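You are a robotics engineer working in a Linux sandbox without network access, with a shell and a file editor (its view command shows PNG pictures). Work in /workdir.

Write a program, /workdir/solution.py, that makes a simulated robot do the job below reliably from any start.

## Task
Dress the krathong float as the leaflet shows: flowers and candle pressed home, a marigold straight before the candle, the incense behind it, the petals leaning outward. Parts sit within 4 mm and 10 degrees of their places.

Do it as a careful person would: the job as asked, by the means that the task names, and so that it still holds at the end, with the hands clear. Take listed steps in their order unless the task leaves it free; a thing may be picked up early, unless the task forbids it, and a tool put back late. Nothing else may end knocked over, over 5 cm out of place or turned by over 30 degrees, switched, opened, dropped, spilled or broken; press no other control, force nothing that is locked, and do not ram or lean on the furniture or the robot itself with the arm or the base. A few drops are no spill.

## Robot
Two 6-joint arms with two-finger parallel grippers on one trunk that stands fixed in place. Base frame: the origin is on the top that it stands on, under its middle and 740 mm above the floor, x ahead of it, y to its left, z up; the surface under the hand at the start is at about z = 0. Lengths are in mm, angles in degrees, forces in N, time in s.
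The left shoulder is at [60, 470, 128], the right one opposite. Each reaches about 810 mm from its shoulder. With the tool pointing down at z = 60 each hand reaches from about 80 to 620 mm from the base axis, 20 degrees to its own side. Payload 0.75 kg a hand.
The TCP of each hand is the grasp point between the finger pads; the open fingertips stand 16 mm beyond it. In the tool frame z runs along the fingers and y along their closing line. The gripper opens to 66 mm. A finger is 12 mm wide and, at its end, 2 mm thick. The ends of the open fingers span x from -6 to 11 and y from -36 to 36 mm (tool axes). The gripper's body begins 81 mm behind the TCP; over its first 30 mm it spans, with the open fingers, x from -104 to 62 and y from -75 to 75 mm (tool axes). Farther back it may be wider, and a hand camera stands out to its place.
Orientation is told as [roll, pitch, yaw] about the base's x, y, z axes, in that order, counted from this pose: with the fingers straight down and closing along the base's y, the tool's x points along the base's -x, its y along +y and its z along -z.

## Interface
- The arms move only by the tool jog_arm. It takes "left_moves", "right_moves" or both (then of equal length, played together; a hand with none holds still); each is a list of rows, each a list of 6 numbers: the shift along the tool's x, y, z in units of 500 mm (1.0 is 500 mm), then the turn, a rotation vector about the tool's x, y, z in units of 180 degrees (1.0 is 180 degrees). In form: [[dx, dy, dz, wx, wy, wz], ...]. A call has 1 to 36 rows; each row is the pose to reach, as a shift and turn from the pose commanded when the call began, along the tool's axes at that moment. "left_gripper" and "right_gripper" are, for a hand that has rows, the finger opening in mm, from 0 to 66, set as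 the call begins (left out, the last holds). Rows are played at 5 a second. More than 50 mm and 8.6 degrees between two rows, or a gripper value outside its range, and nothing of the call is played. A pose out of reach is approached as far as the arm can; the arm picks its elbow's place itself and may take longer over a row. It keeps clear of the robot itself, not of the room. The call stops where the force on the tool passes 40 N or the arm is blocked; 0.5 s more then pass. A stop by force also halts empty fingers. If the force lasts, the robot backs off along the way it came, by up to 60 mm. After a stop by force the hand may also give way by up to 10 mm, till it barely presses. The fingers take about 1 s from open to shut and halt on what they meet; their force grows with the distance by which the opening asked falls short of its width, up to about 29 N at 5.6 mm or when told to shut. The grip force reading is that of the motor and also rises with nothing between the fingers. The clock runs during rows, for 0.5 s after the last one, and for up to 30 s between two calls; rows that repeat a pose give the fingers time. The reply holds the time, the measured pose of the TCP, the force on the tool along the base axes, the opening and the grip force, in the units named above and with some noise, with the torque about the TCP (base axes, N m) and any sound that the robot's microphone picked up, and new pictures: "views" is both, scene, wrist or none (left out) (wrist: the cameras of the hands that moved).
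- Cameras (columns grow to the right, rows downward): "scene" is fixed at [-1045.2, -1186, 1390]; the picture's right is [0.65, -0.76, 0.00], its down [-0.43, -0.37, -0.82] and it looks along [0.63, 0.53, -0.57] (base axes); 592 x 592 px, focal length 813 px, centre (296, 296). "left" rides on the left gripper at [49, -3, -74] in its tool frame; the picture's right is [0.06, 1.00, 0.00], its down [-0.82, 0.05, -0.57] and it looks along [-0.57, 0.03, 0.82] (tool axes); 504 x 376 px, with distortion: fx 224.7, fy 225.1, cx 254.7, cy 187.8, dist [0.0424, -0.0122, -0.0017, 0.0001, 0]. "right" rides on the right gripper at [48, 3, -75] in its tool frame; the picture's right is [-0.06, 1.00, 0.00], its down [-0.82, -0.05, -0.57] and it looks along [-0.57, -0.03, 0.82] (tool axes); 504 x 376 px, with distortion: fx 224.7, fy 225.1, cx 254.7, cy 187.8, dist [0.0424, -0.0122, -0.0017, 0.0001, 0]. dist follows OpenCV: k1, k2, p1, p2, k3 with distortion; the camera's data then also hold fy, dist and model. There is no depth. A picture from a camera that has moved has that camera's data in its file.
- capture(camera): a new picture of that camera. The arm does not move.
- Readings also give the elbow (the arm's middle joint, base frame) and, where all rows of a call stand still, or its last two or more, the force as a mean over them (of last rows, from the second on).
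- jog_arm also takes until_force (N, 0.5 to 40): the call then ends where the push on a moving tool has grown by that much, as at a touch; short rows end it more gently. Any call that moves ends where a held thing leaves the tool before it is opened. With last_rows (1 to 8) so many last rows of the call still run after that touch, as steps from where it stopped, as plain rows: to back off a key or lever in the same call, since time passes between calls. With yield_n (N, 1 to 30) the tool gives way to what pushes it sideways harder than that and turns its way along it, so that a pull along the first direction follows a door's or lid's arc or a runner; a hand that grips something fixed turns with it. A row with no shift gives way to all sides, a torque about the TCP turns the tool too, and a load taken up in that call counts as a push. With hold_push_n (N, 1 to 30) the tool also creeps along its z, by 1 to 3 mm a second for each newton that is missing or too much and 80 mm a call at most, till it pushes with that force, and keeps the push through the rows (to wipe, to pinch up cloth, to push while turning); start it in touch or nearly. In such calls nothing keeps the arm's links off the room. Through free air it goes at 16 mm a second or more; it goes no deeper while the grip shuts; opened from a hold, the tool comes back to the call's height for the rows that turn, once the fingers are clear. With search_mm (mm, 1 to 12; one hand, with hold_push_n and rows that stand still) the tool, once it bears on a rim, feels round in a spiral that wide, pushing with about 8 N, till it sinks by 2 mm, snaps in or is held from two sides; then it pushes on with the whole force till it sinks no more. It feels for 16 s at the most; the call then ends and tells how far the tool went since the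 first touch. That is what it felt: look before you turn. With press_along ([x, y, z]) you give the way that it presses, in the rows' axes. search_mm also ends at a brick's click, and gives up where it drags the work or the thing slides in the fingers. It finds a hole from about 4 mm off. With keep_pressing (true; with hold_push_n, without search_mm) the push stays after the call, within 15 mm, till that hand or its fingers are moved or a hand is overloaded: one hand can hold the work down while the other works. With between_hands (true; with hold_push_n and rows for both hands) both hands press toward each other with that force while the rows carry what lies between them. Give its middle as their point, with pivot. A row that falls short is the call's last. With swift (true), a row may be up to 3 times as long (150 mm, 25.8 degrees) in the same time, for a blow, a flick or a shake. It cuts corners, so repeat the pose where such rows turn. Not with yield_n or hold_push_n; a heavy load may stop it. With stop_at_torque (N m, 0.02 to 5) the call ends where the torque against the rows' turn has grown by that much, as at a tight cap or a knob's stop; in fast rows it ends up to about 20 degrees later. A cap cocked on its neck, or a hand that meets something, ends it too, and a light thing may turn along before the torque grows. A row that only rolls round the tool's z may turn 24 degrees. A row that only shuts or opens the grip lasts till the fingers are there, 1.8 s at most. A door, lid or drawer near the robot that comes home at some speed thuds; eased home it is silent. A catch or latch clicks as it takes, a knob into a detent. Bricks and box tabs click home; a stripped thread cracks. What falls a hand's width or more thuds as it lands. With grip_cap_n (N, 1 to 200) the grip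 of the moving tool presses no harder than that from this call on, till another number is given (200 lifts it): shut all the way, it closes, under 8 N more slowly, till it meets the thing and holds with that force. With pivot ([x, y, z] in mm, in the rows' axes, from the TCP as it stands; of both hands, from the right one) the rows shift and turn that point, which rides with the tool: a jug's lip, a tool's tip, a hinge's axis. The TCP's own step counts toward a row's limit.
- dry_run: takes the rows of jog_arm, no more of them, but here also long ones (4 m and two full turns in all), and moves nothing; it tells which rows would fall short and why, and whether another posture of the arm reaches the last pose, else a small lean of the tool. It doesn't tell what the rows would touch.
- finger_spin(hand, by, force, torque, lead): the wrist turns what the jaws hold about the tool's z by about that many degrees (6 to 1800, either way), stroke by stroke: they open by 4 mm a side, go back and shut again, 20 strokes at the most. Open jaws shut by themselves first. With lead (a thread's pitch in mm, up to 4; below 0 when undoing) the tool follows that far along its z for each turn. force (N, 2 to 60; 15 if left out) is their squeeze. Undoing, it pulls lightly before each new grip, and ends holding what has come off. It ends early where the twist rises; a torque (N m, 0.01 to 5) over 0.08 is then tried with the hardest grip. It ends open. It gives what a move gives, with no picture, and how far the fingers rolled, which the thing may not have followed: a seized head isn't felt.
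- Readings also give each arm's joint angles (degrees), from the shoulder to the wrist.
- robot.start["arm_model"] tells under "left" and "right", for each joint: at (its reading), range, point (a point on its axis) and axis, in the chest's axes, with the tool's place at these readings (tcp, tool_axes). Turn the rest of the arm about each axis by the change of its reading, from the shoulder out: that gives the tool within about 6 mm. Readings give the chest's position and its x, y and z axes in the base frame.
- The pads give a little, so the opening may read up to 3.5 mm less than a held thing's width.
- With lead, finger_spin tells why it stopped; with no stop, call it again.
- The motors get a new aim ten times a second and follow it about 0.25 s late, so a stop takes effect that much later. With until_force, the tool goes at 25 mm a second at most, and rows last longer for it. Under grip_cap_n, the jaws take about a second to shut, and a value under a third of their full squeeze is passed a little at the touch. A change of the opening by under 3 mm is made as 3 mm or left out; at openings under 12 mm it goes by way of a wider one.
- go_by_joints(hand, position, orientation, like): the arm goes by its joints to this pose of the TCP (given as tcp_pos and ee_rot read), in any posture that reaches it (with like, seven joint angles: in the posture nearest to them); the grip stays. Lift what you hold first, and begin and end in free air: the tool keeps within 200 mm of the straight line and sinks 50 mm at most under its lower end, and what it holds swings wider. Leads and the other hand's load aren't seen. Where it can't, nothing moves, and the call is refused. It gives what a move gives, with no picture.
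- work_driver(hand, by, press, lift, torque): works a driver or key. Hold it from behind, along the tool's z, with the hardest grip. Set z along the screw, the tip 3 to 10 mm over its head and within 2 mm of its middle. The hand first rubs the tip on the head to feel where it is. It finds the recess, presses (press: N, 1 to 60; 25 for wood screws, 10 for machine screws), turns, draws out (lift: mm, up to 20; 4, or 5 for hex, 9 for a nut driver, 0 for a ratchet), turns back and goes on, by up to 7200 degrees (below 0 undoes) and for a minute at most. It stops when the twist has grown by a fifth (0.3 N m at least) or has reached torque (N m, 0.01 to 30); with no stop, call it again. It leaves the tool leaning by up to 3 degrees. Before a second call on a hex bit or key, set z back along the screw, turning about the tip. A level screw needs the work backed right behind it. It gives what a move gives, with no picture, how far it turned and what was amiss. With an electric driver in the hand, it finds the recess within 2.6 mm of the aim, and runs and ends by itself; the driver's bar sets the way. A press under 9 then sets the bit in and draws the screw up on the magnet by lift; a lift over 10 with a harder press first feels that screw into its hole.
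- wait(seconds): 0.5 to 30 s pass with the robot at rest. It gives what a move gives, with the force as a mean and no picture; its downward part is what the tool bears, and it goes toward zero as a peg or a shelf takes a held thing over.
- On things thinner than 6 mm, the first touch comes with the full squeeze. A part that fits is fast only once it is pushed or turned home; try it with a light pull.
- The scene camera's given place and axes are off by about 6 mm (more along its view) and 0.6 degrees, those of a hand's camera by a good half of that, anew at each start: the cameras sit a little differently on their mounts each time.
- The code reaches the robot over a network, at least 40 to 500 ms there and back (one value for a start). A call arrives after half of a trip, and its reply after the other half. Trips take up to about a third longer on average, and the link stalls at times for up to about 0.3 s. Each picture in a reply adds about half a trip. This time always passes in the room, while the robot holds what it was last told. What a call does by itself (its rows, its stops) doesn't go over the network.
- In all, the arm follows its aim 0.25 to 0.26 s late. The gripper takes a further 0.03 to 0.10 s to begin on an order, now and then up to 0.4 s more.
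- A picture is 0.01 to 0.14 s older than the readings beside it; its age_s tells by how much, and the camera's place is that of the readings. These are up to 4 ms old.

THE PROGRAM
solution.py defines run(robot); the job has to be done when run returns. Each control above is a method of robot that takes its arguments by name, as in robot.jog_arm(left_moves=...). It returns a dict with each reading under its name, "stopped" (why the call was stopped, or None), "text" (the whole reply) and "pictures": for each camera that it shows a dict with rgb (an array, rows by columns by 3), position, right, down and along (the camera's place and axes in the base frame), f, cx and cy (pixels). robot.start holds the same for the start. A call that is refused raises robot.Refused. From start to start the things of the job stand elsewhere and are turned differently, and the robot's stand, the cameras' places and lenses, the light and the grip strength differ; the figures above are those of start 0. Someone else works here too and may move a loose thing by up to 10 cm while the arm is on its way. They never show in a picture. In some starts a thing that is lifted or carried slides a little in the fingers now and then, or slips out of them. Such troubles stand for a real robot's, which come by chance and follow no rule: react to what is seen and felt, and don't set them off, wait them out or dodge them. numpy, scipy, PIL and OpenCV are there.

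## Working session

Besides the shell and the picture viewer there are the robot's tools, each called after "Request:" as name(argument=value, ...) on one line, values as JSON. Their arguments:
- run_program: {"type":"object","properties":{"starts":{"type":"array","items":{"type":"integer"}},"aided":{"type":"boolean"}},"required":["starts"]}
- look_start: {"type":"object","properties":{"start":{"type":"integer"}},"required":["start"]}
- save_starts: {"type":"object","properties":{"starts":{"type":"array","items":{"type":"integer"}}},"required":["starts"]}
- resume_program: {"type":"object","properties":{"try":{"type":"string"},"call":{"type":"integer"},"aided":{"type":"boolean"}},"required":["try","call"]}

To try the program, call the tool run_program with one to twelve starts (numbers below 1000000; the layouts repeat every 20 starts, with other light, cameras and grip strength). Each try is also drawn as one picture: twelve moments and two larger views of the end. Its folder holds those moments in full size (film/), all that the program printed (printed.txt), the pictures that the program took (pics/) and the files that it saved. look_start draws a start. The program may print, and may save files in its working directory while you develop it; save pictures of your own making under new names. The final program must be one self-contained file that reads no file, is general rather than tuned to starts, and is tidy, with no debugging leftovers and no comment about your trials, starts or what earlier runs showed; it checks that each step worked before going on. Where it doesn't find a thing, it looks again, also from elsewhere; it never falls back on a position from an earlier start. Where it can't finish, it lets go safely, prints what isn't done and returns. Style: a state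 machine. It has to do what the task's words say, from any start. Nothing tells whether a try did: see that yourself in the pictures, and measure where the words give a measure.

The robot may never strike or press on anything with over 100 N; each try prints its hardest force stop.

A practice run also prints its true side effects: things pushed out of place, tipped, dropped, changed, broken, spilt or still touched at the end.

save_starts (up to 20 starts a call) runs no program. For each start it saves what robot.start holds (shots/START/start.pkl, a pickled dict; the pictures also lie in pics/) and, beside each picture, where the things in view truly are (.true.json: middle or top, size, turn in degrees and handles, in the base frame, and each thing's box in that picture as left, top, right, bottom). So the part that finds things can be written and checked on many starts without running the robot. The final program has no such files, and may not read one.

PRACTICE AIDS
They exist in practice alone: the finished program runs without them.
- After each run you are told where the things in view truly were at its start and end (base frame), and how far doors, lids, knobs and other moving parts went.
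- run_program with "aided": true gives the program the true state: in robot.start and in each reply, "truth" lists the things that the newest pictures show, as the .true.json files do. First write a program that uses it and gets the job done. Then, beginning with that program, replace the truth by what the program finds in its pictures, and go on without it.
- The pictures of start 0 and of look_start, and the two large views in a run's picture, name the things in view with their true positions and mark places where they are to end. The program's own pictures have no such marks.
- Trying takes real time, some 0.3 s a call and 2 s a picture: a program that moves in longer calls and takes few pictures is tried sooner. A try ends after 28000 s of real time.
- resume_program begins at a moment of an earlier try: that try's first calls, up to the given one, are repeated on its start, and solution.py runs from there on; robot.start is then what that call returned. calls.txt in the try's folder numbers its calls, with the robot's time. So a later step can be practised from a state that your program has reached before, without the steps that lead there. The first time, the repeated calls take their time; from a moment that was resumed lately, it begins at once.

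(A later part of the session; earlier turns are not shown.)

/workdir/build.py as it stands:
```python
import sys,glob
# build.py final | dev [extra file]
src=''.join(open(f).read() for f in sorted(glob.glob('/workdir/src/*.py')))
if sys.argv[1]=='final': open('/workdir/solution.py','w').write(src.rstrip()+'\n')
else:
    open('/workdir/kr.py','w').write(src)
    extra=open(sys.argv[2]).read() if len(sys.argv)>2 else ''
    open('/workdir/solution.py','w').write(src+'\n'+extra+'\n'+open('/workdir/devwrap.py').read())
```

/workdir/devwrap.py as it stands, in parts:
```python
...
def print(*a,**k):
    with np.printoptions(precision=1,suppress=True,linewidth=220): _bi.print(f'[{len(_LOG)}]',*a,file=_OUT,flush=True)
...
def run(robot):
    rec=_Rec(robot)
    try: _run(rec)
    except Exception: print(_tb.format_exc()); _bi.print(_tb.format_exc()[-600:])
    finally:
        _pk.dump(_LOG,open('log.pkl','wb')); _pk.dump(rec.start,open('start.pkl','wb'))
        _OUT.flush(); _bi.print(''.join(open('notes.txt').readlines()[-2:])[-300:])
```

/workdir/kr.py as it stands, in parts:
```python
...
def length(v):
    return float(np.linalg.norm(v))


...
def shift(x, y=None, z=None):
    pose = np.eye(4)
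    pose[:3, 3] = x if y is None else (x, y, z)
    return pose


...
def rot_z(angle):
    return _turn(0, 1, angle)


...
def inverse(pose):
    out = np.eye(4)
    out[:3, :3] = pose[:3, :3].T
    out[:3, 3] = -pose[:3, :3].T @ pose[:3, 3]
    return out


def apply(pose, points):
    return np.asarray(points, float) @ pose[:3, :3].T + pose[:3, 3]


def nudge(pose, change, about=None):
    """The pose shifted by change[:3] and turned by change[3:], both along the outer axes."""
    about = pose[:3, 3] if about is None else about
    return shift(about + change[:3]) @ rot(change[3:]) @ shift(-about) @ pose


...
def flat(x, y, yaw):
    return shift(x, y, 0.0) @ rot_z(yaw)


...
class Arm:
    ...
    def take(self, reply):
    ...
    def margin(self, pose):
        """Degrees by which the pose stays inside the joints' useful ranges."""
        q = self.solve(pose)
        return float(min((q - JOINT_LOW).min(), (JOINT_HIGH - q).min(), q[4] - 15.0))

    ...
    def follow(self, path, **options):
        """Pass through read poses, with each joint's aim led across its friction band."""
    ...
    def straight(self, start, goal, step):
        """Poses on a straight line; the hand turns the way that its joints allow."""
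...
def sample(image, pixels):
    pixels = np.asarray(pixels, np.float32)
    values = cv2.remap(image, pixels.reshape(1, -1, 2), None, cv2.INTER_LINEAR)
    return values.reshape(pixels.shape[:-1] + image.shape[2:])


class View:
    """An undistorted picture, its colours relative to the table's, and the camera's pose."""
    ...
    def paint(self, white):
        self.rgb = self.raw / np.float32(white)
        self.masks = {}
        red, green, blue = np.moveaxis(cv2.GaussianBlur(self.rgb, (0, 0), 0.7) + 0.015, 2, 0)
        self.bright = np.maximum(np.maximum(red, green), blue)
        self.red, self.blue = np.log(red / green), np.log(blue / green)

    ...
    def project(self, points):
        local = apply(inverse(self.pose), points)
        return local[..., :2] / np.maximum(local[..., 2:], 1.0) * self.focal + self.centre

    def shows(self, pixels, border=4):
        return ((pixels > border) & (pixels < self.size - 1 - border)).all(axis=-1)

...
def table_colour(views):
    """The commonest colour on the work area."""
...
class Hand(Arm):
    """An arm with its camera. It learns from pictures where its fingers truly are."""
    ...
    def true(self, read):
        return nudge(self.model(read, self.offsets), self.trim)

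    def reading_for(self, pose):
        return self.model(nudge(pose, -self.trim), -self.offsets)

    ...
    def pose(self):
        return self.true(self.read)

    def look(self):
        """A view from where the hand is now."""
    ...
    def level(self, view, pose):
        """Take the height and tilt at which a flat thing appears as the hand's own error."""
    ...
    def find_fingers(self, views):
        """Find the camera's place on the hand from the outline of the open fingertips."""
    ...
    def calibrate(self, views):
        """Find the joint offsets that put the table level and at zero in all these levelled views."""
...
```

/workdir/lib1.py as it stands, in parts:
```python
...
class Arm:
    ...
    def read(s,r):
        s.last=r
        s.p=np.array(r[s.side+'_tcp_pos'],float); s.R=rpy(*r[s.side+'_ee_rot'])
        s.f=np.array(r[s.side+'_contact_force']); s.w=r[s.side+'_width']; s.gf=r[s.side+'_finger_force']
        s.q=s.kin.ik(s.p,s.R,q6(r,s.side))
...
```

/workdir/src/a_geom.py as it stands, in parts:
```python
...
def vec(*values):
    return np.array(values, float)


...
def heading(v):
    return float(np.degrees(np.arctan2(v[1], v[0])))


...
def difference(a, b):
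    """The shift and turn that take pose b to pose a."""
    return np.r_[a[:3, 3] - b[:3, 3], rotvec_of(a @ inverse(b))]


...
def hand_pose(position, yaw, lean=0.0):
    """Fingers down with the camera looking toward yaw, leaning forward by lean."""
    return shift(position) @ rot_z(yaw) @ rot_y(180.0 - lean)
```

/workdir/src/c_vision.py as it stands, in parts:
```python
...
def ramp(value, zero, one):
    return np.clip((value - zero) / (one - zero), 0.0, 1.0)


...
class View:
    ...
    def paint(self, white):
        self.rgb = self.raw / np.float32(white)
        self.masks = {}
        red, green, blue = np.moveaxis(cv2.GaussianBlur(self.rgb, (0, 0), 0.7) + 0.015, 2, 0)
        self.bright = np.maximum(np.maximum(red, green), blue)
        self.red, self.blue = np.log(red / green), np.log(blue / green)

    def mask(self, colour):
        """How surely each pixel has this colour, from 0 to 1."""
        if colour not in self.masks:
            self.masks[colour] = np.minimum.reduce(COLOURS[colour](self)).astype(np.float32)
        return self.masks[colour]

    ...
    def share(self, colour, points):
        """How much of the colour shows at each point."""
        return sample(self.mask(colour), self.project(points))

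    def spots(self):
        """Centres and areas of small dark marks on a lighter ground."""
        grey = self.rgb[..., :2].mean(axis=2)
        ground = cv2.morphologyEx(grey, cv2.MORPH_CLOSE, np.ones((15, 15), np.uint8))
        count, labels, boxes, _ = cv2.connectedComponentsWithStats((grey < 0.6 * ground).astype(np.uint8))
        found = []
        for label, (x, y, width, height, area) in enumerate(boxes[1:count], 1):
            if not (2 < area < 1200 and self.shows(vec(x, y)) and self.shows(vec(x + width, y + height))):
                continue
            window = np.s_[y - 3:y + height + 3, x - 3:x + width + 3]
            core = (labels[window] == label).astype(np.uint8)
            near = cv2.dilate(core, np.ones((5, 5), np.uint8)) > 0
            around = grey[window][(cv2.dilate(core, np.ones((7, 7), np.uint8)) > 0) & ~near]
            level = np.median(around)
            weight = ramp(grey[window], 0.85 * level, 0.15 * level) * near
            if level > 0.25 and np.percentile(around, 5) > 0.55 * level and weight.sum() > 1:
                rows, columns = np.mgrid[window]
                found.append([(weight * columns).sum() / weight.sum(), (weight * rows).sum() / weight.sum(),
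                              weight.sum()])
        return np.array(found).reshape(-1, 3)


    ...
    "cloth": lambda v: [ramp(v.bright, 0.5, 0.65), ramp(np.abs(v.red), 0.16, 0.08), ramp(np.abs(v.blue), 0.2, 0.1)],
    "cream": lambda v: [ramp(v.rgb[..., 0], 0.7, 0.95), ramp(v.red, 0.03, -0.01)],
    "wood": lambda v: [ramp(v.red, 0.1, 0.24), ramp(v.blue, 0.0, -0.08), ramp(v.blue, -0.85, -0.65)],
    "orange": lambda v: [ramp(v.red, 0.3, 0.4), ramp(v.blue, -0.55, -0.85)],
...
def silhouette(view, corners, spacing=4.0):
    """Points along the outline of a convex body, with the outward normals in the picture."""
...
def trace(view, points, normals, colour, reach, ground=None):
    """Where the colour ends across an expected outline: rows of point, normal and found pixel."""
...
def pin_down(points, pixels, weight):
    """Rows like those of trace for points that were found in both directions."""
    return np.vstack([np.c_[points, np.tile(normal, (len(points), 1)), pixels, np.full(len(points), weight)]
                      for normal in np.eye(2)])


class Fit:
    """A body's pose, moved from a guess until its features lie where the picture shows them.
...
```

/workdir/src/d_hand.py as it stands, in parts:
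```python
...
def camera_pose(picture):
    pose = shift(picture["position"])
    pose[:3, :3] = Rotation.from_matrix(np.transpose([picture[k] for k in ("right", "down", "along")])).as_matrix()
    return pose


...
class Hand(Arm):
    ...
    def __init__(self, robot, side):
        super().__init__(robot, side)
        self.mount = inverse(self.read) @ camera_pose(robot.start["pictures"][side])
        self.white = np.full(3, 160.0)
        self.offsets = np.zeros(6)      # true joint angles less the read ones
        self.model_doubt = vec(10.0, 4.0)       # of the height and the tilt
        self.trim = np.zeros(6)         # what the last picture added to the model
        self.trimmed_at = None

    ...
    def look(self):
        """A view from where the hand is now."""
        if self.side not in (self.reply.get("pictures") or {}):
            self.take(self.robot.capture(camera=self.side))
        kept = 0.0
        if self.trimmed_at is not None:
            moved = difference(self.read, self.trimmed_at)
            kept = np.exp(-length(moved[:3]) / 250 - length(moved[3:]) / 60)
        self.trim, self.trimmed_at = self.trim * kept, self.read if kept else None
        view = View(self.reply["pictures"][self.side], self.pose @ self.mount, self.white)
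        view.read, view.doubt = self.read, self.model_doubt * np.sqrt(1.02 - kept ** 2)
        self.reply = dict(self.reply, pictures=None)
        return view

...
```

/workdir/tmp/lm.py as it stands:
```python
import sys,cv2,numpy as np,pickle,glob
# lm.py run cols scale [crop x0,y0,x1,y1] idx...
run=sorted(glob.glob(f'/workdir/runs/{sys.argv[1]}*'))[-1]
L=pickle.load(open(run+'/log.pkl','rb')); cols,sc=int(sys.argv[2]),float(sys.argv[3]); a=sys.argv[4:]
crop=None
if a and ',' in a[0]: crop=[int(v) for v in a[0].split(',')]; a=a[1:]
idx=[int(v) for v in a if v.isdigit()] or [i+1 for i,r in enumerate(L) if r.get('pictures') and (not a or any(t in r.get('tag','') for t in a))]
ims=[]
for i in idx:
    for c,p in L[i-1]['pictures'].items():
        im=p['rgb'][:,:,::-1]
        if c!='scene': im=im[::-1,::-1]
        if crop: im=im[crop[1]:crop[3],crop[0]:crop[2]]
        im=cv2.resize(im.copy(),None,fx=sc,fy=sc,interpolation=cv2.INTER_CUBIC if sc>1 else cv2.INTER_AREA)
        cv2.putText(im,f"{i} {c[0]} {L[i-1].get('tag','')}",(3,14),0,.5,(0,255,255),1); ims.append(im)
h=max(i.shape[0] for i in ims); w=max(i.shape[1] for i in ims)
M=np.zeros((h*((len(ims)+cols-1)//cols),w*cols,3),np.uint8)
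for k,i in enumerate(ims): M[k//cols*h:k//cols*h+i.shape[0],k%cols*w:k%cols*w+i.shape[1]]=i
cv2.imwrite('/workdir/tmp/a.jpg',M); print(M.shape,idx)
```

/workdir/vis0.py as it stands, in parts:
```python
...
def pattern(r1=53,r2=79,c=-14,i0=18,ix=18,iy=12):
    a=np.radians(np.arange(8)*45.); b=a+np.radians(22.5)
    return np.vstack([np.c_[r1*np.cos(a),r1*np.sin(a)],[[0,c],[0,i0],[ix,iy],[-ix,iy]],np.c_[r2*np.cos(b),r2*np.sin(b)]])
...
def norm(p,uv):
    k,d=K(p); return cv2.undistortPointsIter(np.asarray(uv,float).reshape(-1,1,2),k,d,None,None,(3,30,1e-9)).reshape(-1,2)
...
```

View /workdir/tmp/a.jpg

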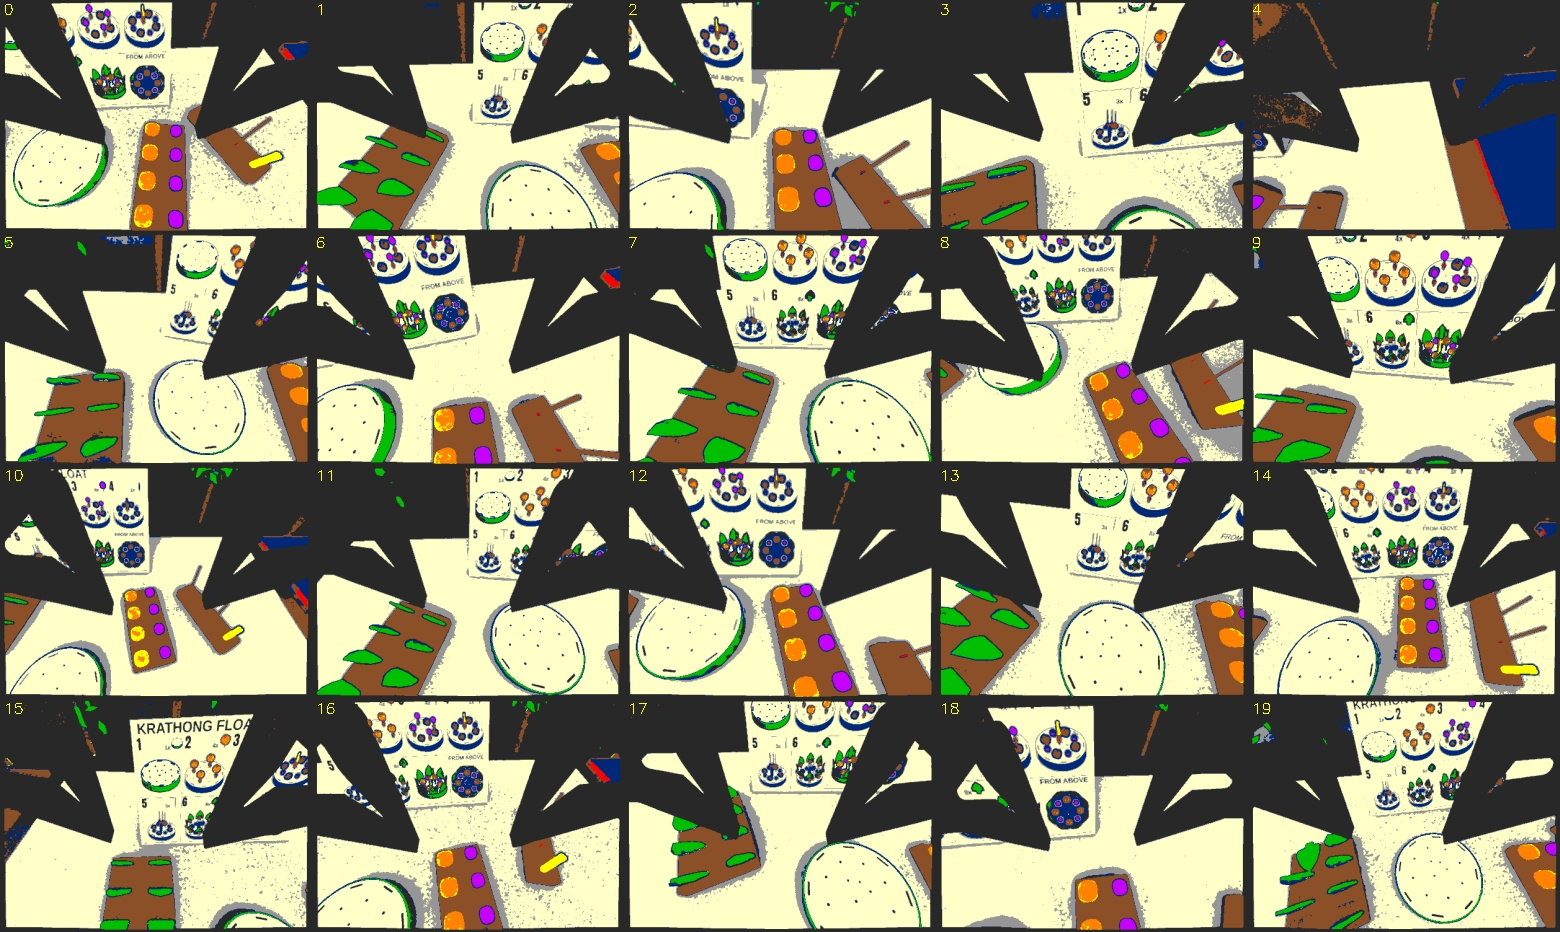

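```bash
cd /workdir; cat > tmp/slot.py <<'EOF'
import sys,pickle,numpy as np
sys.path.insert(0,'/workdir')
from kr import *
import vis0
np.set_printoptions(precision=2,suppress=True,linewidth=220)
P=np.c_[vis0.pattern(53,79.3,-13,19,18,12),np.full(20,36.)]
out=pickle.load(open('tmp/survey.pkl','rb')); acc=[];rims=[];holes=[]
for (s,side),D in out.items():
    L=pickle.load(open(f'runs/011_start{s}/log.pkl','rb')); vs=[]
    for d in D:
        if (d['J']<12).sum()<9: continue
        k=d['J']<12; n=d['n'][k]+0.5/224.7; Tc=np.eye(4); Tc[:3,:3]=d['Rc']; Tc[:3,3]=d['C']
        t=d['t']; S=flat(*t['centre'][:2],t['yaw']); W=apply(S,P[d['J'][k]])
        def r1(x): c=apply(inverse(nudge(Tc,x)),W); return ((c[:,:2]/c[:,2:]-n)*224.7).ravel()
        T=nudge(Tc,least_squares(r1,d['x']).x); v=View(L[d['i']]['pictures'][side],T,np.ones(3)); v.S=S; vs.append(v)
    w=table_colour(vs); c=[]
    for v in vs:
        v.paint(w); g=np.random.default_rng(0).uniform(-50,50,(300,2)); p=v.project(apply(v.S,np.c_[g,np.full(300,36.)])); p=p[v.shows(p)]
        c.append(np.c_[sample(v.bright,p),sample(v.red,p),sample(v.blue,p)])
        for k in range(8):
            for F,dst in((v.S@rot_z(22.5+45*k)@shift(79.3,0,36),acc),(v.S@rot_z(45*k)@shift(53,0,36),holes)):
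                a,b=np.meshgrid(np.arange(-14,14.01,.1),np.arange(-14,14.01,.1)); X=apply(F,np.stack([a,b,0*a],-1)); p=v.project(X)
                if length(F[:3,3]-v.pose[:3,3])<175 and v.shows(p).all():
                    im=sample(v.rgb,p[::1,::1].reshape(-1,2)[:32000]) if 0 else cv2.remap(v.rgb,p.astype(np.float32),None,cv2.INTER_LINEAR)
                    if im[:20,:100,0].min()>.7 and im[-20:,:100,0].min()>.7: dst.append(im/np.median(im[:,:80].reshape(-1,3),0))
    c=np.vstack(c); c=c[c[:,0]>.6]; print(s,side,w.round(),np.percentile(c,[10,50,90],axis=0).T.tolist().__repr__()[:0],np.percentile(c,[10,50,90],axis=0).T.ravel())
A=np.median(acc,0); H=np.median(holes,0); print(len(acc),len(holes))
r=A[130:150,:,0].mean(0); x=np.arange(-14,14.01,.1)
def cross(r,l): return x[:-1][(r[:-1]>l)!=(r[1:]>l)]
print('radial',cross(r,.55),cross(r,.7),'along',cross(A[:,130:150,0].mean(1),.55),'hole',cross(H[140,:,0],.55),cross(H[:,140,0],.55),(H[...,0]<.55).sum()*.01)
print(r[::8])
cv2.imwrite('tmp/a.jpg',np.hstack([A,H])[...,::-1]*200)
EOF
python3 tmp/slot.py
```

```text
1 right [176. 162. 135.]  [ 1.22  1.31  1.39 -0.06 -0.05 -0.04 -0.11 -0.08 -0.04]
1 left [178. 175. 153.]  [ 1.15  1.26  1.35 -0.06 -0.05 -0.04 -0.12 -0.08 -0.05]
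3 right [152. 141. 120.]  [ 1.29  1.37  1.44 -0.06 -0.05 -0.04 -0.1  -0.07 -0.04]
3 left [169. 159. 138.]  [ 1.21  1.31  1.41 -0.06 -0.05 -0.04 -0.11 -0.08 -0.04]
6 right [162. 149. 128.]  [ 1.16  1.29  1.39 -0.06 -0.05 -0.04 -0.12 -0.08 -0.04]
6 left [190. 188. 164.]  [ 1.08  1.17  1.27 -0.06 -0.05 -0.04 -0.12 -0.08 -0.04]
9 right [171. 164. 143.]  [ 1.13  1.27  1.35 -0.06 -0.05 -0.04 -0.11 -0.07 -0.04]
9 left [158. 154. 132.]  [ 1.26  1.35  1.46 -0.06 -0.05 -0.04 -0.12 -0.08 -0.04]
38 76
radial [-2.   1.4  7.2  9.6] [-2.2  1.6  6.9 10.5] along [-10.6  10.5] hole [-2.3  2.2] [-2.3  2.2] 16.23
[1.02 0.98 0.99 1.   1.   1.   1.   1.   0.98 1.   1.05 1.07 1.07 1.07 1.06 0.58 0.08 0.05 0.06 0.33 0.95 1.04 1.04 1.04 1.04 1.02 0.79 0.44 0.37 0.44 0.63 0.71 0.74 0.75 0.76 0.77][ WARN:0@8.631] global loadsave.cpp:1063 imwrite_ Unsupported depth image for selected encoder is fallbacked to CV_8U.
```

```bash
cd /workdir; python3 - <<'EOF'
s=open('src/c_vision.py').read()
s=s.replace('''    "cream": lambda v: [ramp(v.rgb[..., 0], 0.7, 0.95), ramp(v.red, 0.03, -0.01)],
''','''    "cream": lambda v: [ramp(v.bright, 0.85, 1.1), ramp(v.red, -0.01, -0.035), ramp(v.blue, 0.09, 0.03)],
    "pale": lambda v: [ramp(v.rgb[..., 0], 0.7, 0.95), ramp(v.red, -0.22, -0.12), ramp(v.red, 0.14, 0.06)],
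''')
open('src/c_vision.py','w').write(s)
EOF
cat > src/e_things.py <<'EOF'
# ---------------------------------------------------------------- the slice and the racks

SLICE_RADIUS, SLICE_TOP, RACK_TOP = 89.0, 36.0, 26.0
GRID_STEP, GRID_CORNER, GRID_SIZE = 3.0, vec(-30.0, -620.0), (230, 420)


def ring(radius, height, count=12):
    angles = np.arange(count) * 2 * np.pi / count
    return np.c_[radius * np.cos(angles), radius * np.sin(angles), np.full(count, height)]


def box(half_x, half_y, low, high):
    return np.array([[x, y, z] for x in (-half_x, half_x) for y in (-half_y, half_y) for z in (low, high)], float)


def plan_view(views, score, height):
    """The views' scores laid out on a level plane, as seen from above."""
    cells = np.stack(np.meshgrid(*map(np.arange, GRID_SIZE), indexing="ij"), -1) * GRID_STEP + GRID_CORNER
    points = np.dstack([cells, np.full(GRID_SIZE, height)])
    total, seen = np.zeros(GRID_SIZE, np.float32), np.zeros(GRID_SIZE, np.float32)
    for view in views:
        pixels = view.project(points).astype(np.float32)
        steep = (view.pose[2, 3] - height) / np.linalg.norm(points - view.pose[:3, 3], axis=2)
        weight = view.shows(pixels) * ramp(steep, 0.3, 0.8) * cv2.remap(1 - view.mask("black"), pixels, None, 1)
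        total += weight * cv2.remap(score(view), pixels, None, 1)
        seen += weight
    return total / np.maximum(seen, 0.5)


class Thing:
    """Something loose that stands flat on the table."""

    pose = None

    def candidates(self, views, count=3):
        """The poses at which the thing's footprint best covers its colours."""
        chart = plan_view(views, self.score, self.top)
        cells = (np.stack(np.mgrid[-55:56, -55:56], -1) * GRID_STEP).reshape(-1, 2)
        scores = []
        for yaw in self.yaws:
            gap = self.distance(apply(rot_z(-yaw), np.c_[cells, np.zeros(len(cells))])).reshape(111, 111)
            stamp = (gap < -2) - 0.7 * ((gap > 8) & (gap < 26))
            scores.append(cv2.filter2D(chart, -1, stamp / (gap < -2).sum(), borderType=cv2.BORDER_CONSTANT))
        best, yaws = np.max(scores, axis=0), np.argmax(scores, axis=0)
        for _ in range(count):
            cell = np.unravel_index(best.argmax(), best.shape)
            if best[cell] > 0.15:
                yield flat(*(GRID_CORNER + GRID_STEP * vec(*cell)), self.yaws[yaws[cell]])
            cv2.circle(best, (int(cell[1]), int(cell[0])), 12, -9.0, -1)

    def fit(self, hand, view, guess, slack, reaches, match=None):
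        spread = vec(slack, slack, view.doubt[0], view.doubt[1], view.doubt[1], slack / 2)
        return Fit(view, guess, lambda pose, reach: (match or self.match)(view, pose, reach), spread, reaches,
                   shift(hand.true(view.read)[:3, 3]))

    def track(self, hand, view):
        """Find the thing in a new view, where it was or wherever it has been moved to."""
        if self.pose is not None:
            for slack, reaches in ((3.0, (6, 3, 2)), (8.0, (20, 10, 4, 2))):
                if self.accept(hand, view, self.fit(hand, view, self.pose, slack, reaches)):
                    return True
        for guess in self.candidates([view]):
            if self.accept(hand, view, self.fit(hand, view, self.refine(hand, view, guess), 10.0, (12, 6, 3, 2))):
                return True
        return False

    def refine(self, hand, view, guess):
        return guess

    def accept(self, hand, view, fit):
        if not self.agrees(view, fit):
            return False
        self.pose = hand.level(view, fit.pose)
        return True


class Seat:
    """A hole or slot in the slice; its x points outward, and it takes one kind of part."""

    def __init__(self, kind, pose):
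        self.kind, self.pose, self.filled = kind, shift(0, 0, SLICE_TOP) @ pose, False
        mouth = box(1.7, 10.55, 0, 0)[[0, 2, 6, 4]] if kind == "petal" else ring(2.32, 0)
        self.mouth = apply(self.pose, mouth)


class Slice(Thing):
    """The banana trunk slice. The candle's front is toward its -y."""

    name, top, yaws = "slice", SLICE_TOP, [0.0]

    def __init__(self):
        self.seats = [Seat(("marigold", "amaranth")[k % 2], rot_z(45 * k) @ shift(53, 0, 0)) for k in range(8)]
        self.seats += [Seat("candle", shift(0, -13, 0))]
        self.seats += [Seat("incense", shift(x, y, 0)) for x, y in ((0, 19), (18, 12), (-18, 12))]
        self.seats += [Seat("petal", rot_z(22.5 + 45 * k) @ shift(79, 0, 0)) for k in range(8)]

    def distance(self, points):
        return np.linalg.norm(points[..., :2], axis=-1) - SLICE_RADIUS

    def score(self, view):
        cream = view.mask("cream")
        return cream - 0.6 * view.mask("cloth") * (1 - cream) - view.mask("wood")

    def match_rim(self, view, pose, reach):
        rows = trace(view, *silhouette(view, apply(pose, ring(SLICE_RADIUS - 2.5, SLICE_TOP, 90)), 5), "pale", reach)
        rows[:, 7] = 0.1
        return rows

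    def match_holes(self, view, pose, reach):
        points, pixels, spots = [], [], view.spots()
        for seat in self.seats if len(spots) else []:
            mouth = view.project(apply(pose, seat.mouth))
            if seat.filled or not view.shows(mouth).all():
                continue
            middle = (pose @ seat.pose)[:3, 3]
            moments = cv2.moments((mouth - view.project(middle)).astype(np.float32))
            found = spots[:, :2] - vec(moments["m10"], moments["m01"]) / max(moments["m00"], 1e-6)
            misses = np.linalg.norm(found - view.project(middle), axis=1)
            misses[np.abs(spots[:, 2] - moments["m00"]) > 0.3 * moments["m00"] + 5] = np.inf
            if misses.min() < reach:
                points.append(middle)
                pixels.append(found[misses.argmin()])
        return pin_down(np.reshape(points, (-1, 3)), np.reshape(pixels, (-1, 2)), 10.0)

    def match(self, view, pose, reach):
        return np.vstack([self.match_holes(view, pose, reach), self.match_rim(view, pose, reach)])

    def refine(self, hand, view, guess):
        """Centre a rough pose by the rim, then turn it until holes and parts are where they show."""
        guess = self.fit(hand, view, guess, 15.0, (25, 12, 6, 3), self.match_rim).pose
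        spots = view.spots()[:, :2]
        holes = np.array([seat.pose[:3, 3] for seat in self.seats if not seat.filled]).reshape(-1, 3)
        heads = [(KINDS[seat.kind].colour, apply(seat.pose, vec(0, 0, 12))) for seat in self.seats if seat.filled]
        scale = view.focal / length(guess[:3, 3] - view.pose[:3, 3])

        def merit(pose):
            gaps = np.linalg.norm(view.project(apply(pose, holes))[:, None] - spots, axis=2) / scale
            return (np.exp(-(gaps.min(axis=1, initial=99) / 4) ** 2).sum()
                    + 0.5 * sum(view.share(colour, apply(pose, head)) for colour, head in heads))
        return max((guess @ rot_z(yaw) for yaw in range(0, 360, 2)), key=merit)

    def agrees(self, view, fit):
        """Most of the open holes on bare, visible ground are where the fit expects them."""
        found = ((fit.rows[:, 7] > 1) & (np.abs(fit.misses) < 1.0)).sum() // 2
        rim = ((fit.rows[:, 7] < 1) & (np.abs(fit.misses) < 1.5)).sum()
        missing = sum(view.share("pale", apply(fit.pose, seat.mouth)).min() > 0.5
                      and view.share("pale", (fit.pose @ seat.pose)[:3, 3]) > 0.9
                      for seat in self.seats if not seat.filled)
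        return missing <= found // 8 and (found >= 5 or (found >= 1 and rim >= 25))


EOF
python3 - <<'EOF'
s=open('/workdir/src/c_vision.py').read()
s=s.replace('''        self.masks = {}
''','''        self.masks, self.marks = {}, None
''').replace('''        """Centres and areas of small dark marks on a lighter ground."""
''','''        """Centres and areas of small dark marks on a lighter ground."""
        if self.marks is not None:
            return self.marks
''').replace('''        return np.array(found).reshape(-1, 3)
''','''        self.marks = np.array(found).reshape(-1, 3)
        return self.marks
''')
open('/workdir/src/c_vision.py','w').write(s)
EOF
cat > tmp/exp_data.py <<'EOF'
def viewpoint(hand,target,height,turn=0,lean=5,ahead=18):
    yaw=heading(target-hand.shoulder)+turn
    T=hand_pose(vec(0,0,height),yaw,lean); C=(T@hand.mount)[:3,3]
    at=C+rot_z(yaw)[:3,0]*(C[2]-target[2])*np.tan(np.radians(lean+ahead))
    return shift((target-at)*[1,1,0])@T
def run(robot):
    L,R=Hand(robot,'left'),Hand(robot,'right')
    def go(a,T,**kw):
        T=a.reading_for(T)
        if a.margin(T)<1: print('skip',T[:3,3],a.margin(T)); return False
        return a.follow(a.straight(a.read,T,45),**kw)
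    def snap(a,T,tag=''):
        if go(a,T): v=a.look(); _LOG[-1]['tag']=tag; _LOG[-1]['view']=v.pose.copy(); _LOG[-1]['white']=a.white; return v
    truth={}
    def note(a):
        for t in a.reply.get('truth',[]): truth[t['name'],round(t['centre'][0]/30),round(t['centre'][1]/30)]=t
    def where(n): return np.array([t['centre'] for t in truth.values() if n in t['name']],float)
    note(L)
    go(R,hand_pose(vec(250,-330,260),20))
    for a,targets,park in((L,[(330,330),(330,60)],hand_pose(vec(250,380,260),-20)),(R,[(330,-300),(330,-130),(300,40)],hand_pose(vec(250,-330,260),20))):
        vs=[]
        for t in targets: vs.append(snap(a,viewpoint(a,vec(*t,20),250,lean=5 if abs(t[1]-a.shoulder[1])<450 else 15),'over')); note(a)
        vs=[v for v in vs if v]; a.white=table_colour(vs)
        for v in vs: v.paint(a.white)
        S=Slice(); S.pose=next(S.candidates(vs)); print('slice guess',S.pose[:2,3],where('slice')); cal=[]; B=S.pose[:3,3]+[0,0,36]; S.pose=None
        for turn,lean,h in((0,25,175),(-55,15,175),(55,15,175),(0,0,165)):
            v=snap(a,viewpoint(a,B,h,turn,lean),'cal')
            if v is None: continue
            ok=S.track(a,v); print(ok,a.trim,S.pose is not None and (S.pose[:2,3],heading(S.pose[:,0])))
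            if ok: cal.append(v); B=S.pose[:3,3]+[0,0,36]
        m=a.mount.copy(); a.find_fingers(vs+cal); print('mount',difference(a.mount,m)); a.calibrate(cal); print('offsets',a.offsets)
        v=snap(a,viewpoint(a,B,175,20,20),'check'); print(S.track(a,v),a.trim,S.pose[:2,3],heading(S.pose[:,0]),[(t['centre'],t['yaw']) for t in a.reply.get('truth',[])[:1]])
        if a is L:
            P=where('petal'); c=P.mean(0); c[2]=26
            for h,turn,lean in((220,0,0),(160,-40,0),(160,40,0),(170,0,25)): snap(a,viewpoint(a,c,h,turn,lean),'petals'); note(a)
            yaw=np.median([t['yaw'] for t in truth.values() if 'petal' in t['name']]); p=P[np.argmin(P[:,0]+P[:,1]*.3)]
            for h in(150,115): snap(a,hand_pose(vec(*p[:2],h),yaw,0),'petal1')
            go(a,hand_pose(vec(*p[:2],200),yaw,0))
            snap(a,hand_pose(vec(200,160,200),-130,15),'pole')
        else:
            for n in('marig','incense'):
                P=where(n)
                if not len(P): continue
                c=P.mean(0); c[2]=26
                for h,turn,lean in((230,0,0),(185,-40,10),(185,-80,30)): snap(a,viewpoint(a,c,h,turn,lean),n); note(a)
        go(a,park)
EOF
python3 build.py dev tmp/exp_data.py
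```

```text
(no output)
```

Request:
run_program(starts=[0,19,25,30], aided=true)

```text
start 0: the program ran to its end; ended at 3 s after 3 calls; force stops 0; side effects: none; picture: runs/012_start0/film.png
truly, at the start (base frame, mm): banana trunk slice middle [354.0, 21.0, 18.0], turned -28.0 degrees; folded leaf petal middle [256.0, 346.0, 28.0], turned 93.0 degrees; folded leaf petal middle [244.0, 240.0, 50.0], turned -90.0 degrees; folded leaf petal middle [302.0, 330.0, 50.0], turned -90.0 degrees; folded leaf petal middle [302.0, 240.0, 50.0], turned -90.0 degrees; folded leaf petal middle [360.0, 330.0, 50.0], turned -90.0 degrees; folded leaf petal middle [360.0, 240.0, 50.0], turned -90.0 degrees; folded leaf petal middle [418.0, 330.0, 50.0], turned -90.0 degrees; folded leaf petal middle [418.0, 240.0, 50.0], turned -90.0 degrees; incense stick middle [360.0, -359.0, 74.0], turned -61.0 degrees; incense stick middle [403.0, -335.0, 74.0], turned -61.0 degrees; marigold flower middle [241.0, -152.0, 28.0], turned -98.0 degrees; globe amaranth flower middle [233.0, -207.0, 27.0], turned -98.0 degrees; marigold flower middle [296.0, -161.0, 28.0], turned -98.0 degrees; globe amaranth flower middle [288.0, -215.0, 27.0], turned -98.0 degrees; marigold flower middle [350.0, -169.0, 28.0], turned -98.0 degrees
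truly, at the end (base frame, mm): banana trunk slice middle [354.0, 21.0, 18.0], turned -28.0 degrees; folded leaf petal middle [256.0, 346.0, 28.0], turned 93.0 degrees; folded leaf petal middle [244.0, 240.0, 50.0], turned -90.0 degrees; folded leaf petal middle [302.0, 330.0, 50.0], turned -90.0 degrees; folded leaf petal middle [302.0, 240.0, 50.0], turned -90.0 degrees; folded leaf petal middle [360.0, 330.0, 50.0], turned -90.0 degrees; folded leaf petal middle [360.0, 240.0, 50.0], turned -90.0 degrees; folded leaf petal middle [418.0, 330.0, 50.0], turned -90.0 degrees; folded leaf petal middle [418.0, 240.0, 50.0], turned -90.0 degrees; incense stick middle [360.0, -359.0, 74.0], turned -61.0 degrees; incense stick middle [403.0, -335.0, 74.0], turned -61.0 degrees; incense stick middle [447.0, -311.0, 74.0], turned -61.0 degrees; marigold flower middle [241.0, -152.0, 28.0], turned -98.0 degrees; globe amaranth flower middle [233.0, -207.0, 27.0], turned -98.0 degrees; marigold flower middle [296.0, -161.0, 28.0], turned -98.0 degrees; globe amaranth flower middle [288.0, -215.0, 27.0], turned -98.0 degrees
ine 671, in snap
    if go(a,T): v=a.look(); _LOG[-1]['tag']=tag; _LOG[-1]['view']=v.pose.copy(); _LOG[-1]['white']=a.white; return v
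                  ~~~~~~^^
  File "solution.py", line 456, in look
    self.take(self.robot.capture(camera=self.side))
    ~~~~~~~~~^^^^^^^^^^^^^^^^^^^^^^^^^^^^^^^^^^^^^^
  File "solution.py", line 129, in take
    roll, pitch, yaw = reading("ee_rot")
                       ~~~~~~~^^^^^^^^^^
  File "solution.py", line 128, in reading
    return np.array(reply[f"{self.side}_{name}"], float)
                    ~~~~~^^^^^^^^^^^^^^^^^^^^^^^
KeyError: 'left_ee_rot'

KeyError: 'left_ee_rot'

start 19: the program ran to its end; ended at 4 s after 3 calls; force stops 0; side effects: none; picture: runs/012_start19/film.png
truly, at the start (base frame, mm): banana trunk slice middle [360.0, 90.0, 18.0], turned -121.0 degrees; folded leaf petal middle [244.0, 347.0, 50.0], turned -69.0 degrees; folded leaf petal middle [276.0, 263.0, 50.0], turned -69.0 degrees; folded leaf petal middle [298.0, 368.0, 50.0], turned -69.0 degrees; folded leaf petal middle [330.0, 284.0, 50.0], turned -69.0 degrees; folded leaf petal middle [352.0, 389.0, 50.0], turned -69.0 degrees; folded leaf petal middle [384.0, 305.0, 50.0], turned -69.0 degrees; folded leaf petal middle [411.0, 397.0, 28.0], turned -68.0 degrees; folded leaf petal middle [438.0, 326.0, 50.0], turned -69.0 degrees; incense stick middle [350.0, -291.0, 74.0], turned -71.0 degrees; incense stick middle [397.0, -275.0, 74.0], turned -71.0 degrees; marigold flower middle [223.0, -119.0, 28.0], turned -87.0 degrees; globe amaranth flower middle [226.0, -174.0, 27.0], turned -87.0 degrees; marigold flower middle [277.0, -116.0, 28.0], turned -87.0 degrees; globe amaranth flower middle [280.0, -171.0, 27.0], turned -87.0 degrees; marigold flower middle [332.0, -113.0, 28.0], turned -87.0 degrees
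truly, at the end (base frame, mm): banana trunk slice middle [360.0, 90.0, 18.0], turned -121.0 degrees; folded leaf petal middle [244.0, 347.0, 50.0], turned -69.0 degrees; folded leaf petal middle [276.0, 263.0, 50.0], turned -69.0 degrees; folded leaf petal middle [298.0, 368.0, 50.0], turned -69.0 degrees; folded leaf petal middle [330.0, 284.0, 50.0], turned -69.0 degrees; folded leaf petal middle [352.0, 389.0, 50.0], turned -69.0 degrees; folded leaf petal middle [384.0, 305.0, 50.0], turned -69.0 degrees; folded leaf petal middle [411.0, 397.0, 28.0], turned -68.0 degrees; folded leaf petal middle [438.0, 326.0, 50.0], turned -69.0 degrees; incense stick middle [350.0, -291.0, 74.0], turned -71.0 degrees; incense stick middle [397.0, -275.0, 74.0], turned -71.0 degrees; incense stick middle [445.0, -259.0, 74.0], turned -71.0 degrees; marigold flower middle [223.0, -119.0, 28.0], turned -87.0 degrees; globe amaranth flower middle [226.0, -174.0, 27.0], turned -87.0 degrees; marigold flower middle [277.0, -116.0, 28.0], turned -87.0 degrees; globe amaranth flower middle [280.0, -171.0, 27.0], turned -87.0 degrees
ine 671, in snap
    if go(a,T): v=a.look(); _LOG[-1]['tag']=tag; _LOG[-1]['view']=v.pose.copy(); _LOG[-1]['white']=a.white; return v
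                  ~~~~~~^^
  File "solution.py", line 456, in look
    self.take(self.robot.capture(camera=self.side))
    ~~~~~~~~~^^^^^^^^^^^^^^^^^^^^^^^^^^^^^^^^^^^^^^
  File "solution.py", line 129, in take
    roll, pitch, yaw = reading("ee_rot")
                       ~~~~~~~^^^^^^^^^^
  File "solution.py", line 128, in reading
    return np.array(reply[f"{self.side}_{name}"], float)
                    ~~~~~^^^^^^^^^^^^^^^^^^^^^^^
KeyError: 'left_ee_rot'

KeyError: 'left_ee_rot'

start 25: the program ran to its end; ended at 4 s after 3 calls; force stops 0; side effects: none; picture: runs/012_start25/film.png
truly, at the start (base frame, mm): banana trunk slice middle [375.0, 156.0, 18.0], turned 167.0 degrees; folded leaf petal middle [217.0, 412.0, 50.0], turned -82.0 degrees; folded leaf petal middle [230.0, 323.0, 50.0], turned -82.0 degrees; folded leaf petal middle [274.0, 420.0, 50.0], turned -82.0 degrees; folded leaf petal middle [287.0, 331.0, 50.0], turned -82.0 degrees; folded leaf petal middle [331.0, 429.0, 50.0], turned -82.0 degrees; folded leaf petal middle [345.0, 340.0, 50.0], turned -82.0 degrees; folded leaf petal middle [389.0, 437.0, 50.0], turned -82.0 degrees; folded leaf petal middle [402.0, 348.0, 50.0], turned -82.0 degrees; incense stick middle [314.0, -248.0, 74.0], turned -85.0 degrees; incense stick middle [364.0, -244.0, 74.0], turned -85.0 degrees; incense stick middle [414.0, -240.0, 74.0], turned -85.0 degrees; marigold flower middle [283.0, -42.0, 28.0], turned -94.0 degrees; globe amaranth flower middle [279.0, -97.0, 27.0], turned -94.0 degrees; marigold flower middle [338.0, -45.0, 28.0], turned -94.0 degrees; globe amaranth flower middle [334.0, -100.0, 27.0], turned -94.0 degrees
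truly, at the end (base frame, mm): banana trunk slice middle [375.0, 156.0, 18.0], turned 167.0 degrees; folded leaf petal middle [217.0, 412.0, 50.0], turned -82.0 degrees; folded leaf petal middle [230.0, 323.0, 50.0], turned -82.0 degrees; folded leaf petal middle [274.0, 420.0, 50.0], turned -82.0 degrees; folded leaf petal middle [287.0, 331.0, 50.0], turned -82.0 degrees; folded leaf petal middle [331.0, 429.0, 50.0], turned -82.0 degrees; folded leaf petal middle [345.0, 340.0, 50.0], turned -82.0 degrees; folded leaf petal middle [389.0, 437.0, 50.0], turned -82.0 degrees; folded leaf petal middle [402.0, 348.0, 50.0], turned -82.0 degrees; incense stick middle [314.0, -248.0, 74.0], turned -85.0 degrees; incense stick middle [364.0, -244.0, 74.0], turned -85.0 degrees; incense stick middle [414.0, -240.0, 74.0], turned -85.0 degrees; marigold flower middle [283.0, -42.0, 28.0], turned -94.0 degrees; globe amaranth flower middle [279.0, -97.0, 27.0], turned -94.0 degrees; marigold flower middle [338.0, -45.0, 28.0], turned -94.0 degrees; globe amaranth flower middle [334.0, -100.0, 27.0], turned -94.0 degrees
ine 671, in snap
    if go(a,T): v=a.look(); _LOG[-1]['tag']=tag; _LOG[-1]['view']=v.pose.copy(); _LOG[-1]['white']=a.white; return v
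                  ~~~~~~^^
  File "solution.py", line 456, in look
    self.take(self.robot.capture(camera=self.side))
    ~~~~~~~~~^^^^^^^^^^^^^^^^^^^^^^^^^^^^^^^^^^^^^^
  File "solution.py", line 129, in take
    roll, pitch, yaw = reading("ee_rot")
                       ~~~~~~~^^^^^^^^^^
  File "solution.py", line 128, in reading
    return np.array(reply[f"{self.side}_{name}"], float)
                    ~~~~~^^^^^^^^^^^^^^^^^^^^^^^
KeyError: 'left_ee_rot'

KeyError: 'left_ee_rot'

start 30: the program ran to its end; ended at 5 s after 3 calls; force stops 0; side effects: none; picture: runs/012_start30/film.png
truly, at the start (base frame, mm): banana trunk slice middle [222.0, -13.0, 18.0], turned 89.0 degrees; folded leaf petal middle [328.0, 276.0, 50.0], turned -99.0 degrees; folded leaf petal middle [314.0, 187.0, 50.0], turned -99.0 degrees; folded leaf petal middle [385.0, 268.0, 50.0], turned -99.0 degrees; folded leaf petal middle [372.0, 179.0, 50.0], turned -99.0 degrees; folded leaf petal middle [442.0, 259.0, 50.0], turned -99.0 degrees; folded leaf petal middle [429.0, 170.0, 50.0], turned -99.0 degrees; folded leaf petal middle [500.0, 250.0, 50.0], turned -99.0 degrees; folded leaf petal middle [486.0, 161.0, 50.0], turned -99.0 degrees; incense stick middle [368.0, -368.0, 74.0], turned -63.0 degrees; incense stick middle [413.0, -346.0, 74.0], turned -63.0 degrees; incense stick middle [458.0, -323.0, 74.0], turned -63.0 degrees; marigold flower middle [282.0, -180.0, 28.0], turned -79.0 degrees; globe amaranth flower middle [293.0, -234.0, 27.0], turned -79.0 degrees; marigold flower middle [336.0, -169.0, 28.0], turned -79.0 degrees; globe amaranth flower middle [347.0, -223.0, 27.0], turned -79.0 degrees
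truly, at the end (base frame, mm): banana trunk slice middle [222.0, -13.0, 18.0], turned 89.0 degrees; folded leaf petal middle [328.0, 276.0, 50.0], turned -99.0 degrees; folded leaf petal middle [385.0, 268.0, 50.0], turned -99.0 degrees; folded leaf petal middle [372.0, 179.0, 50.0], turned -99.0 degrees; folded leaf petal middle [442.0, 259.0, 50.0], turned -99.0 degrees; folded leaf petal middle [429.0, 170.0, 50.0], turned -99.0 degrees; folded leaf petal middle [500.0, 250.0, 50.0], turned -99.0 degrees; folded leaf petal middle [486.0, 161.0, 50.0], turned -99.0 degrees; incense stick middle [368.0, -368.0, 74.0], turned -63.0 degrees; incense stick middle [413.0, -346.0, 74.0], turned -63.0 degrees; incense stick middle [458.0, -323.0, 74.0], turned -63.0 degrees; marigold flower middle [282.0, -180.0, 28.0], turned -79.0 degrees; globe amaranth flower middle [293.0, -234.0, 27.0], turned -79.0 degrees; marigold flower middle [336.0, -169.0, 28.0], turned -79.0 degrees; globe amaranth flower middle [347.0, -223.0, 27.0], turned -79.0 degrees; marigold flower middle [390.0, -159.0, 28.0], turned -79.0 degrees
ine 671, in snap
    if go(a,T): v=a.look(); _LOG[-1]['tag']=tag; _LOG[-1]['view']=v.pose.copy(); _LOG[-1]['white']=a.white; return v
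                  ~~~~~~^^
  File "solution.py", line 456, in look
    self.take(self.robot.capture(camera=self.side))
    ~~~~~~~~~^^^^^^^^^^^^^^^^^^^^^^^^^^^^^^^^^^^^^^
  File "solution.py", line 129, in take
    roll, pitch, yaw = reading("ee_rot")
                       ~~~~~~~^^^^^^^^^^
  File "solution.py", line 128, in reading
    return np.array(reply[f"{self.side}_{name}"], float)
                    ~~~~~^^^^^^^^^^^^^^^^^^^^^^^
KeyError: 'left_ee_rot'

KeyError: 'left_ee_rot'
```

```bash
cd /workdir; python3 - <<'EOF'
s=open('src/d_hand.py').read()
s=s.replace('''        if self.side not in (self.reply.get("pictures") or {}):
            self.take(self.robot.capture(camera=self.side))
        kept = 0.0
''','''        picture = self.robot.capture(camera=self.side)["pictures"][self.side]
        self.read, kept = camera_pose(picture) @ inverse(self.stated_mount), 0.0
''').replace('''View(self.reply["pictures"][self.side], self.pose''','''View(picture, self.pose''').replace('''        self.reply = dict(self.reply, pictures=None)
''','').replace('''        self.mount = inverse(self.read) @''','''        self.mount = self.stated_mount = inverse(self.read) @''')
open('src/d_hand.py','w').write(s)
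s=open('devwrap.py').read()
s=s.replace("; _bi.print(_tb.format_exc()[-600:])","").replace("readlines()[-2:])[-300:]","readlines()[-2:])[-160:]")
open('devwrap.py','w').write(s)
EOF
rm -rf runs/012*; python3 build.py dev tmp/exp_data.py
```

```text
(no output)
```

Request:
run_program(starts=[19], aided=true)

```text
start 19: the program ran to its end; ended at 60 s after 54 calls; force stops 0; side effects: none; picture: runs/013_start19/film.png
truly, at the start (base frame, mm): banana trunk slice middle [360.0, 90.0, 18.0], turned -121.0 degrees; folded leaf petal middle [244.0, 347.0, 50.0], turned -69.0 degrees; folded leaf petal middle [276.0, 263.0, 50.0], turned -69.0 degrees; folded leaf petal middle [298.0, 368.0, 50.0], turned -69.0 degrees; folded leaf petal middle [330.0, 284.0, 50.0], turned -69.0 degrees; folded leaf petal middle [352.0, 389.0, 50.0], turned -69.0 degrees; folded leaf petal middle [384.0, 305.0, 50.0], turned -69.0 degrees; folded leaf petal middle [411.0, 397.0, 28.0], turned -68.0 degrees; folded leaf petal middle [438.0, 326.0, 50.0], turned -69.0 degrees; incense stick middle [350.0, -291.0, 74.0], turned -71.0 degrees; incense stick middle [397.0, -275.0, 74.0], turned -71.0 degrees; marigold flower middle [223.0, -119.0, 28.0], turned -87.0 degrees; globe amaranth flower middle [226.0, -174.0, 27.0], turned -87.0 degrees; marigold flower middle [277.0, -116.0, 28.0], turned -87.0 degrees; globe amaranth flower middle [280.0, -171.0, 27.0], turned -87.0 degrees; marigold flower middle [332.0, -113.0, 28.0], turned -87.0 degrees
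truly, at the end (base frame, mm): banana trunk slice middle [360.0, 90.0, 18.0], turned -121.0 degrees; folded leaf petal middle [244.0, 347.0, 50.0], turned -69.0 degrees; folded leaf petal middle [276.0, 263.0, 50.0], turned -69.0 degrees; folded leaf petal middle [298.0, 368.0, 50.0], turned -69.0 degrees; folded leaf petal middle [330.0, 284.0, 50.0], turned -69.0 degrees; folded leaf petal middle [352.0, 389.0, 50.0], turned -69.0 degrees; folded leaf petal middle [384.0, 305.0, 50.0], turned -69.0 degrees; folded leaf petal middle [411.0, 397.0, 28.0], turned -68.0 degrees; folded leaf petal middle [438.0, 326.0, 50.0], turned -69.0 degrees; incense stick middle [350.0, -291.0, 74.0], turned -71.0 degrees; incense stick middle [397.0, -275.0, 74.0], turned -71.0 degrees; incense stick middle [445.0, -259.0, 74.0], turned -71.0 degrees; marigold flower middle [223.0, -119.0, 28.0], turned -87.0 degrees; globe amaranth flower middle [226.0, -174.0, 27.0], turned -87.0 degrees; marigold flower middle [277.0, -116.0, 28.0], turned -87.0 degrees; globe amaranth flower middle [280.0, -171.0, 27.0], turned -87.0 degrees
[39] offsets [ 0.  -0.5 -0.2  2.3  2.   2. ]
[41] True [ 0.   0.  -0.5  0.4 -0.3  0. ] [351.4  95.1] -123.66483929508563 [([360.0, 90.0, 18.0], -121.0)]
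```

```bash
cd /workdir; cat runs/*_start19/notes.txt; python3 tmp/lm.py 0*_start19 5 0.63
```

```text
[5] slice guess [348.  76.] [[360.  90.  18.]]
[7] True [ 0.   0.  -2.1  5.6 -3.8  0. ] (array([366.9,  99.2]), -114.41530997268711)
[9] True [ 0.   0.  -6.6  4.4 -2.6  0. ] (array([371.4,  81.8]), -114.41510622180117)
[11] True [ 0.   0.   1.   4.7 -3.6  0. ] (array([353.7,  98.9]), -115.1479360330359)
[13] True [ 0.   0.  -2.   4.3 -2.7  0. ] (array([362. ,  89.9]), -114.801784914854)
[13] mount [ 0.4 -3.6 -1.6  0.   0.  -0.1]
[13] offsets [ 0.   0.5 -0.2  5.   1.2  4.3]
[15] True [ 0.   0.  -0.9  0.  -0.   0. ] [367.4 101.8] -119.39878556050306 [([360.0, 90.0, 18.0], -121.0)]
[37] slice guess [381.  85.] [[360.  90.  18.]]
[39] True [0.  0.  6.3 0.3 3.5 0. ] (array([359.5,  95.4]), -121.52913670505242)
[39] skip [296.8  85.3 168.7] -12.690067525979787
[39] skip [390.5  40.  168.7] -12.690067525979787
[39] skip [353.   78.2 158.7] -12.690067525979787
[39] mount [-1.4  1.8 -2.7 -0.  -0.   0.2]
[39] offsets [ 0.  -0.5 -0.2  2.3  2.   2. ]
[41] True [ 0.   0.  -0.5  0.4 -0.3  0. ] [351.4  95.1] -123.66483929508563 [([360.0, 90.0, 18.0], -121.0)]
(1185, 1590, 3) [3, 5, 7, 9, 11, 13, 15, 17, 19, 21, 23, 25, 27, 30, 33, 35, 37, 39, 41, 43, 45, 47, 49, 51, 53]
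```

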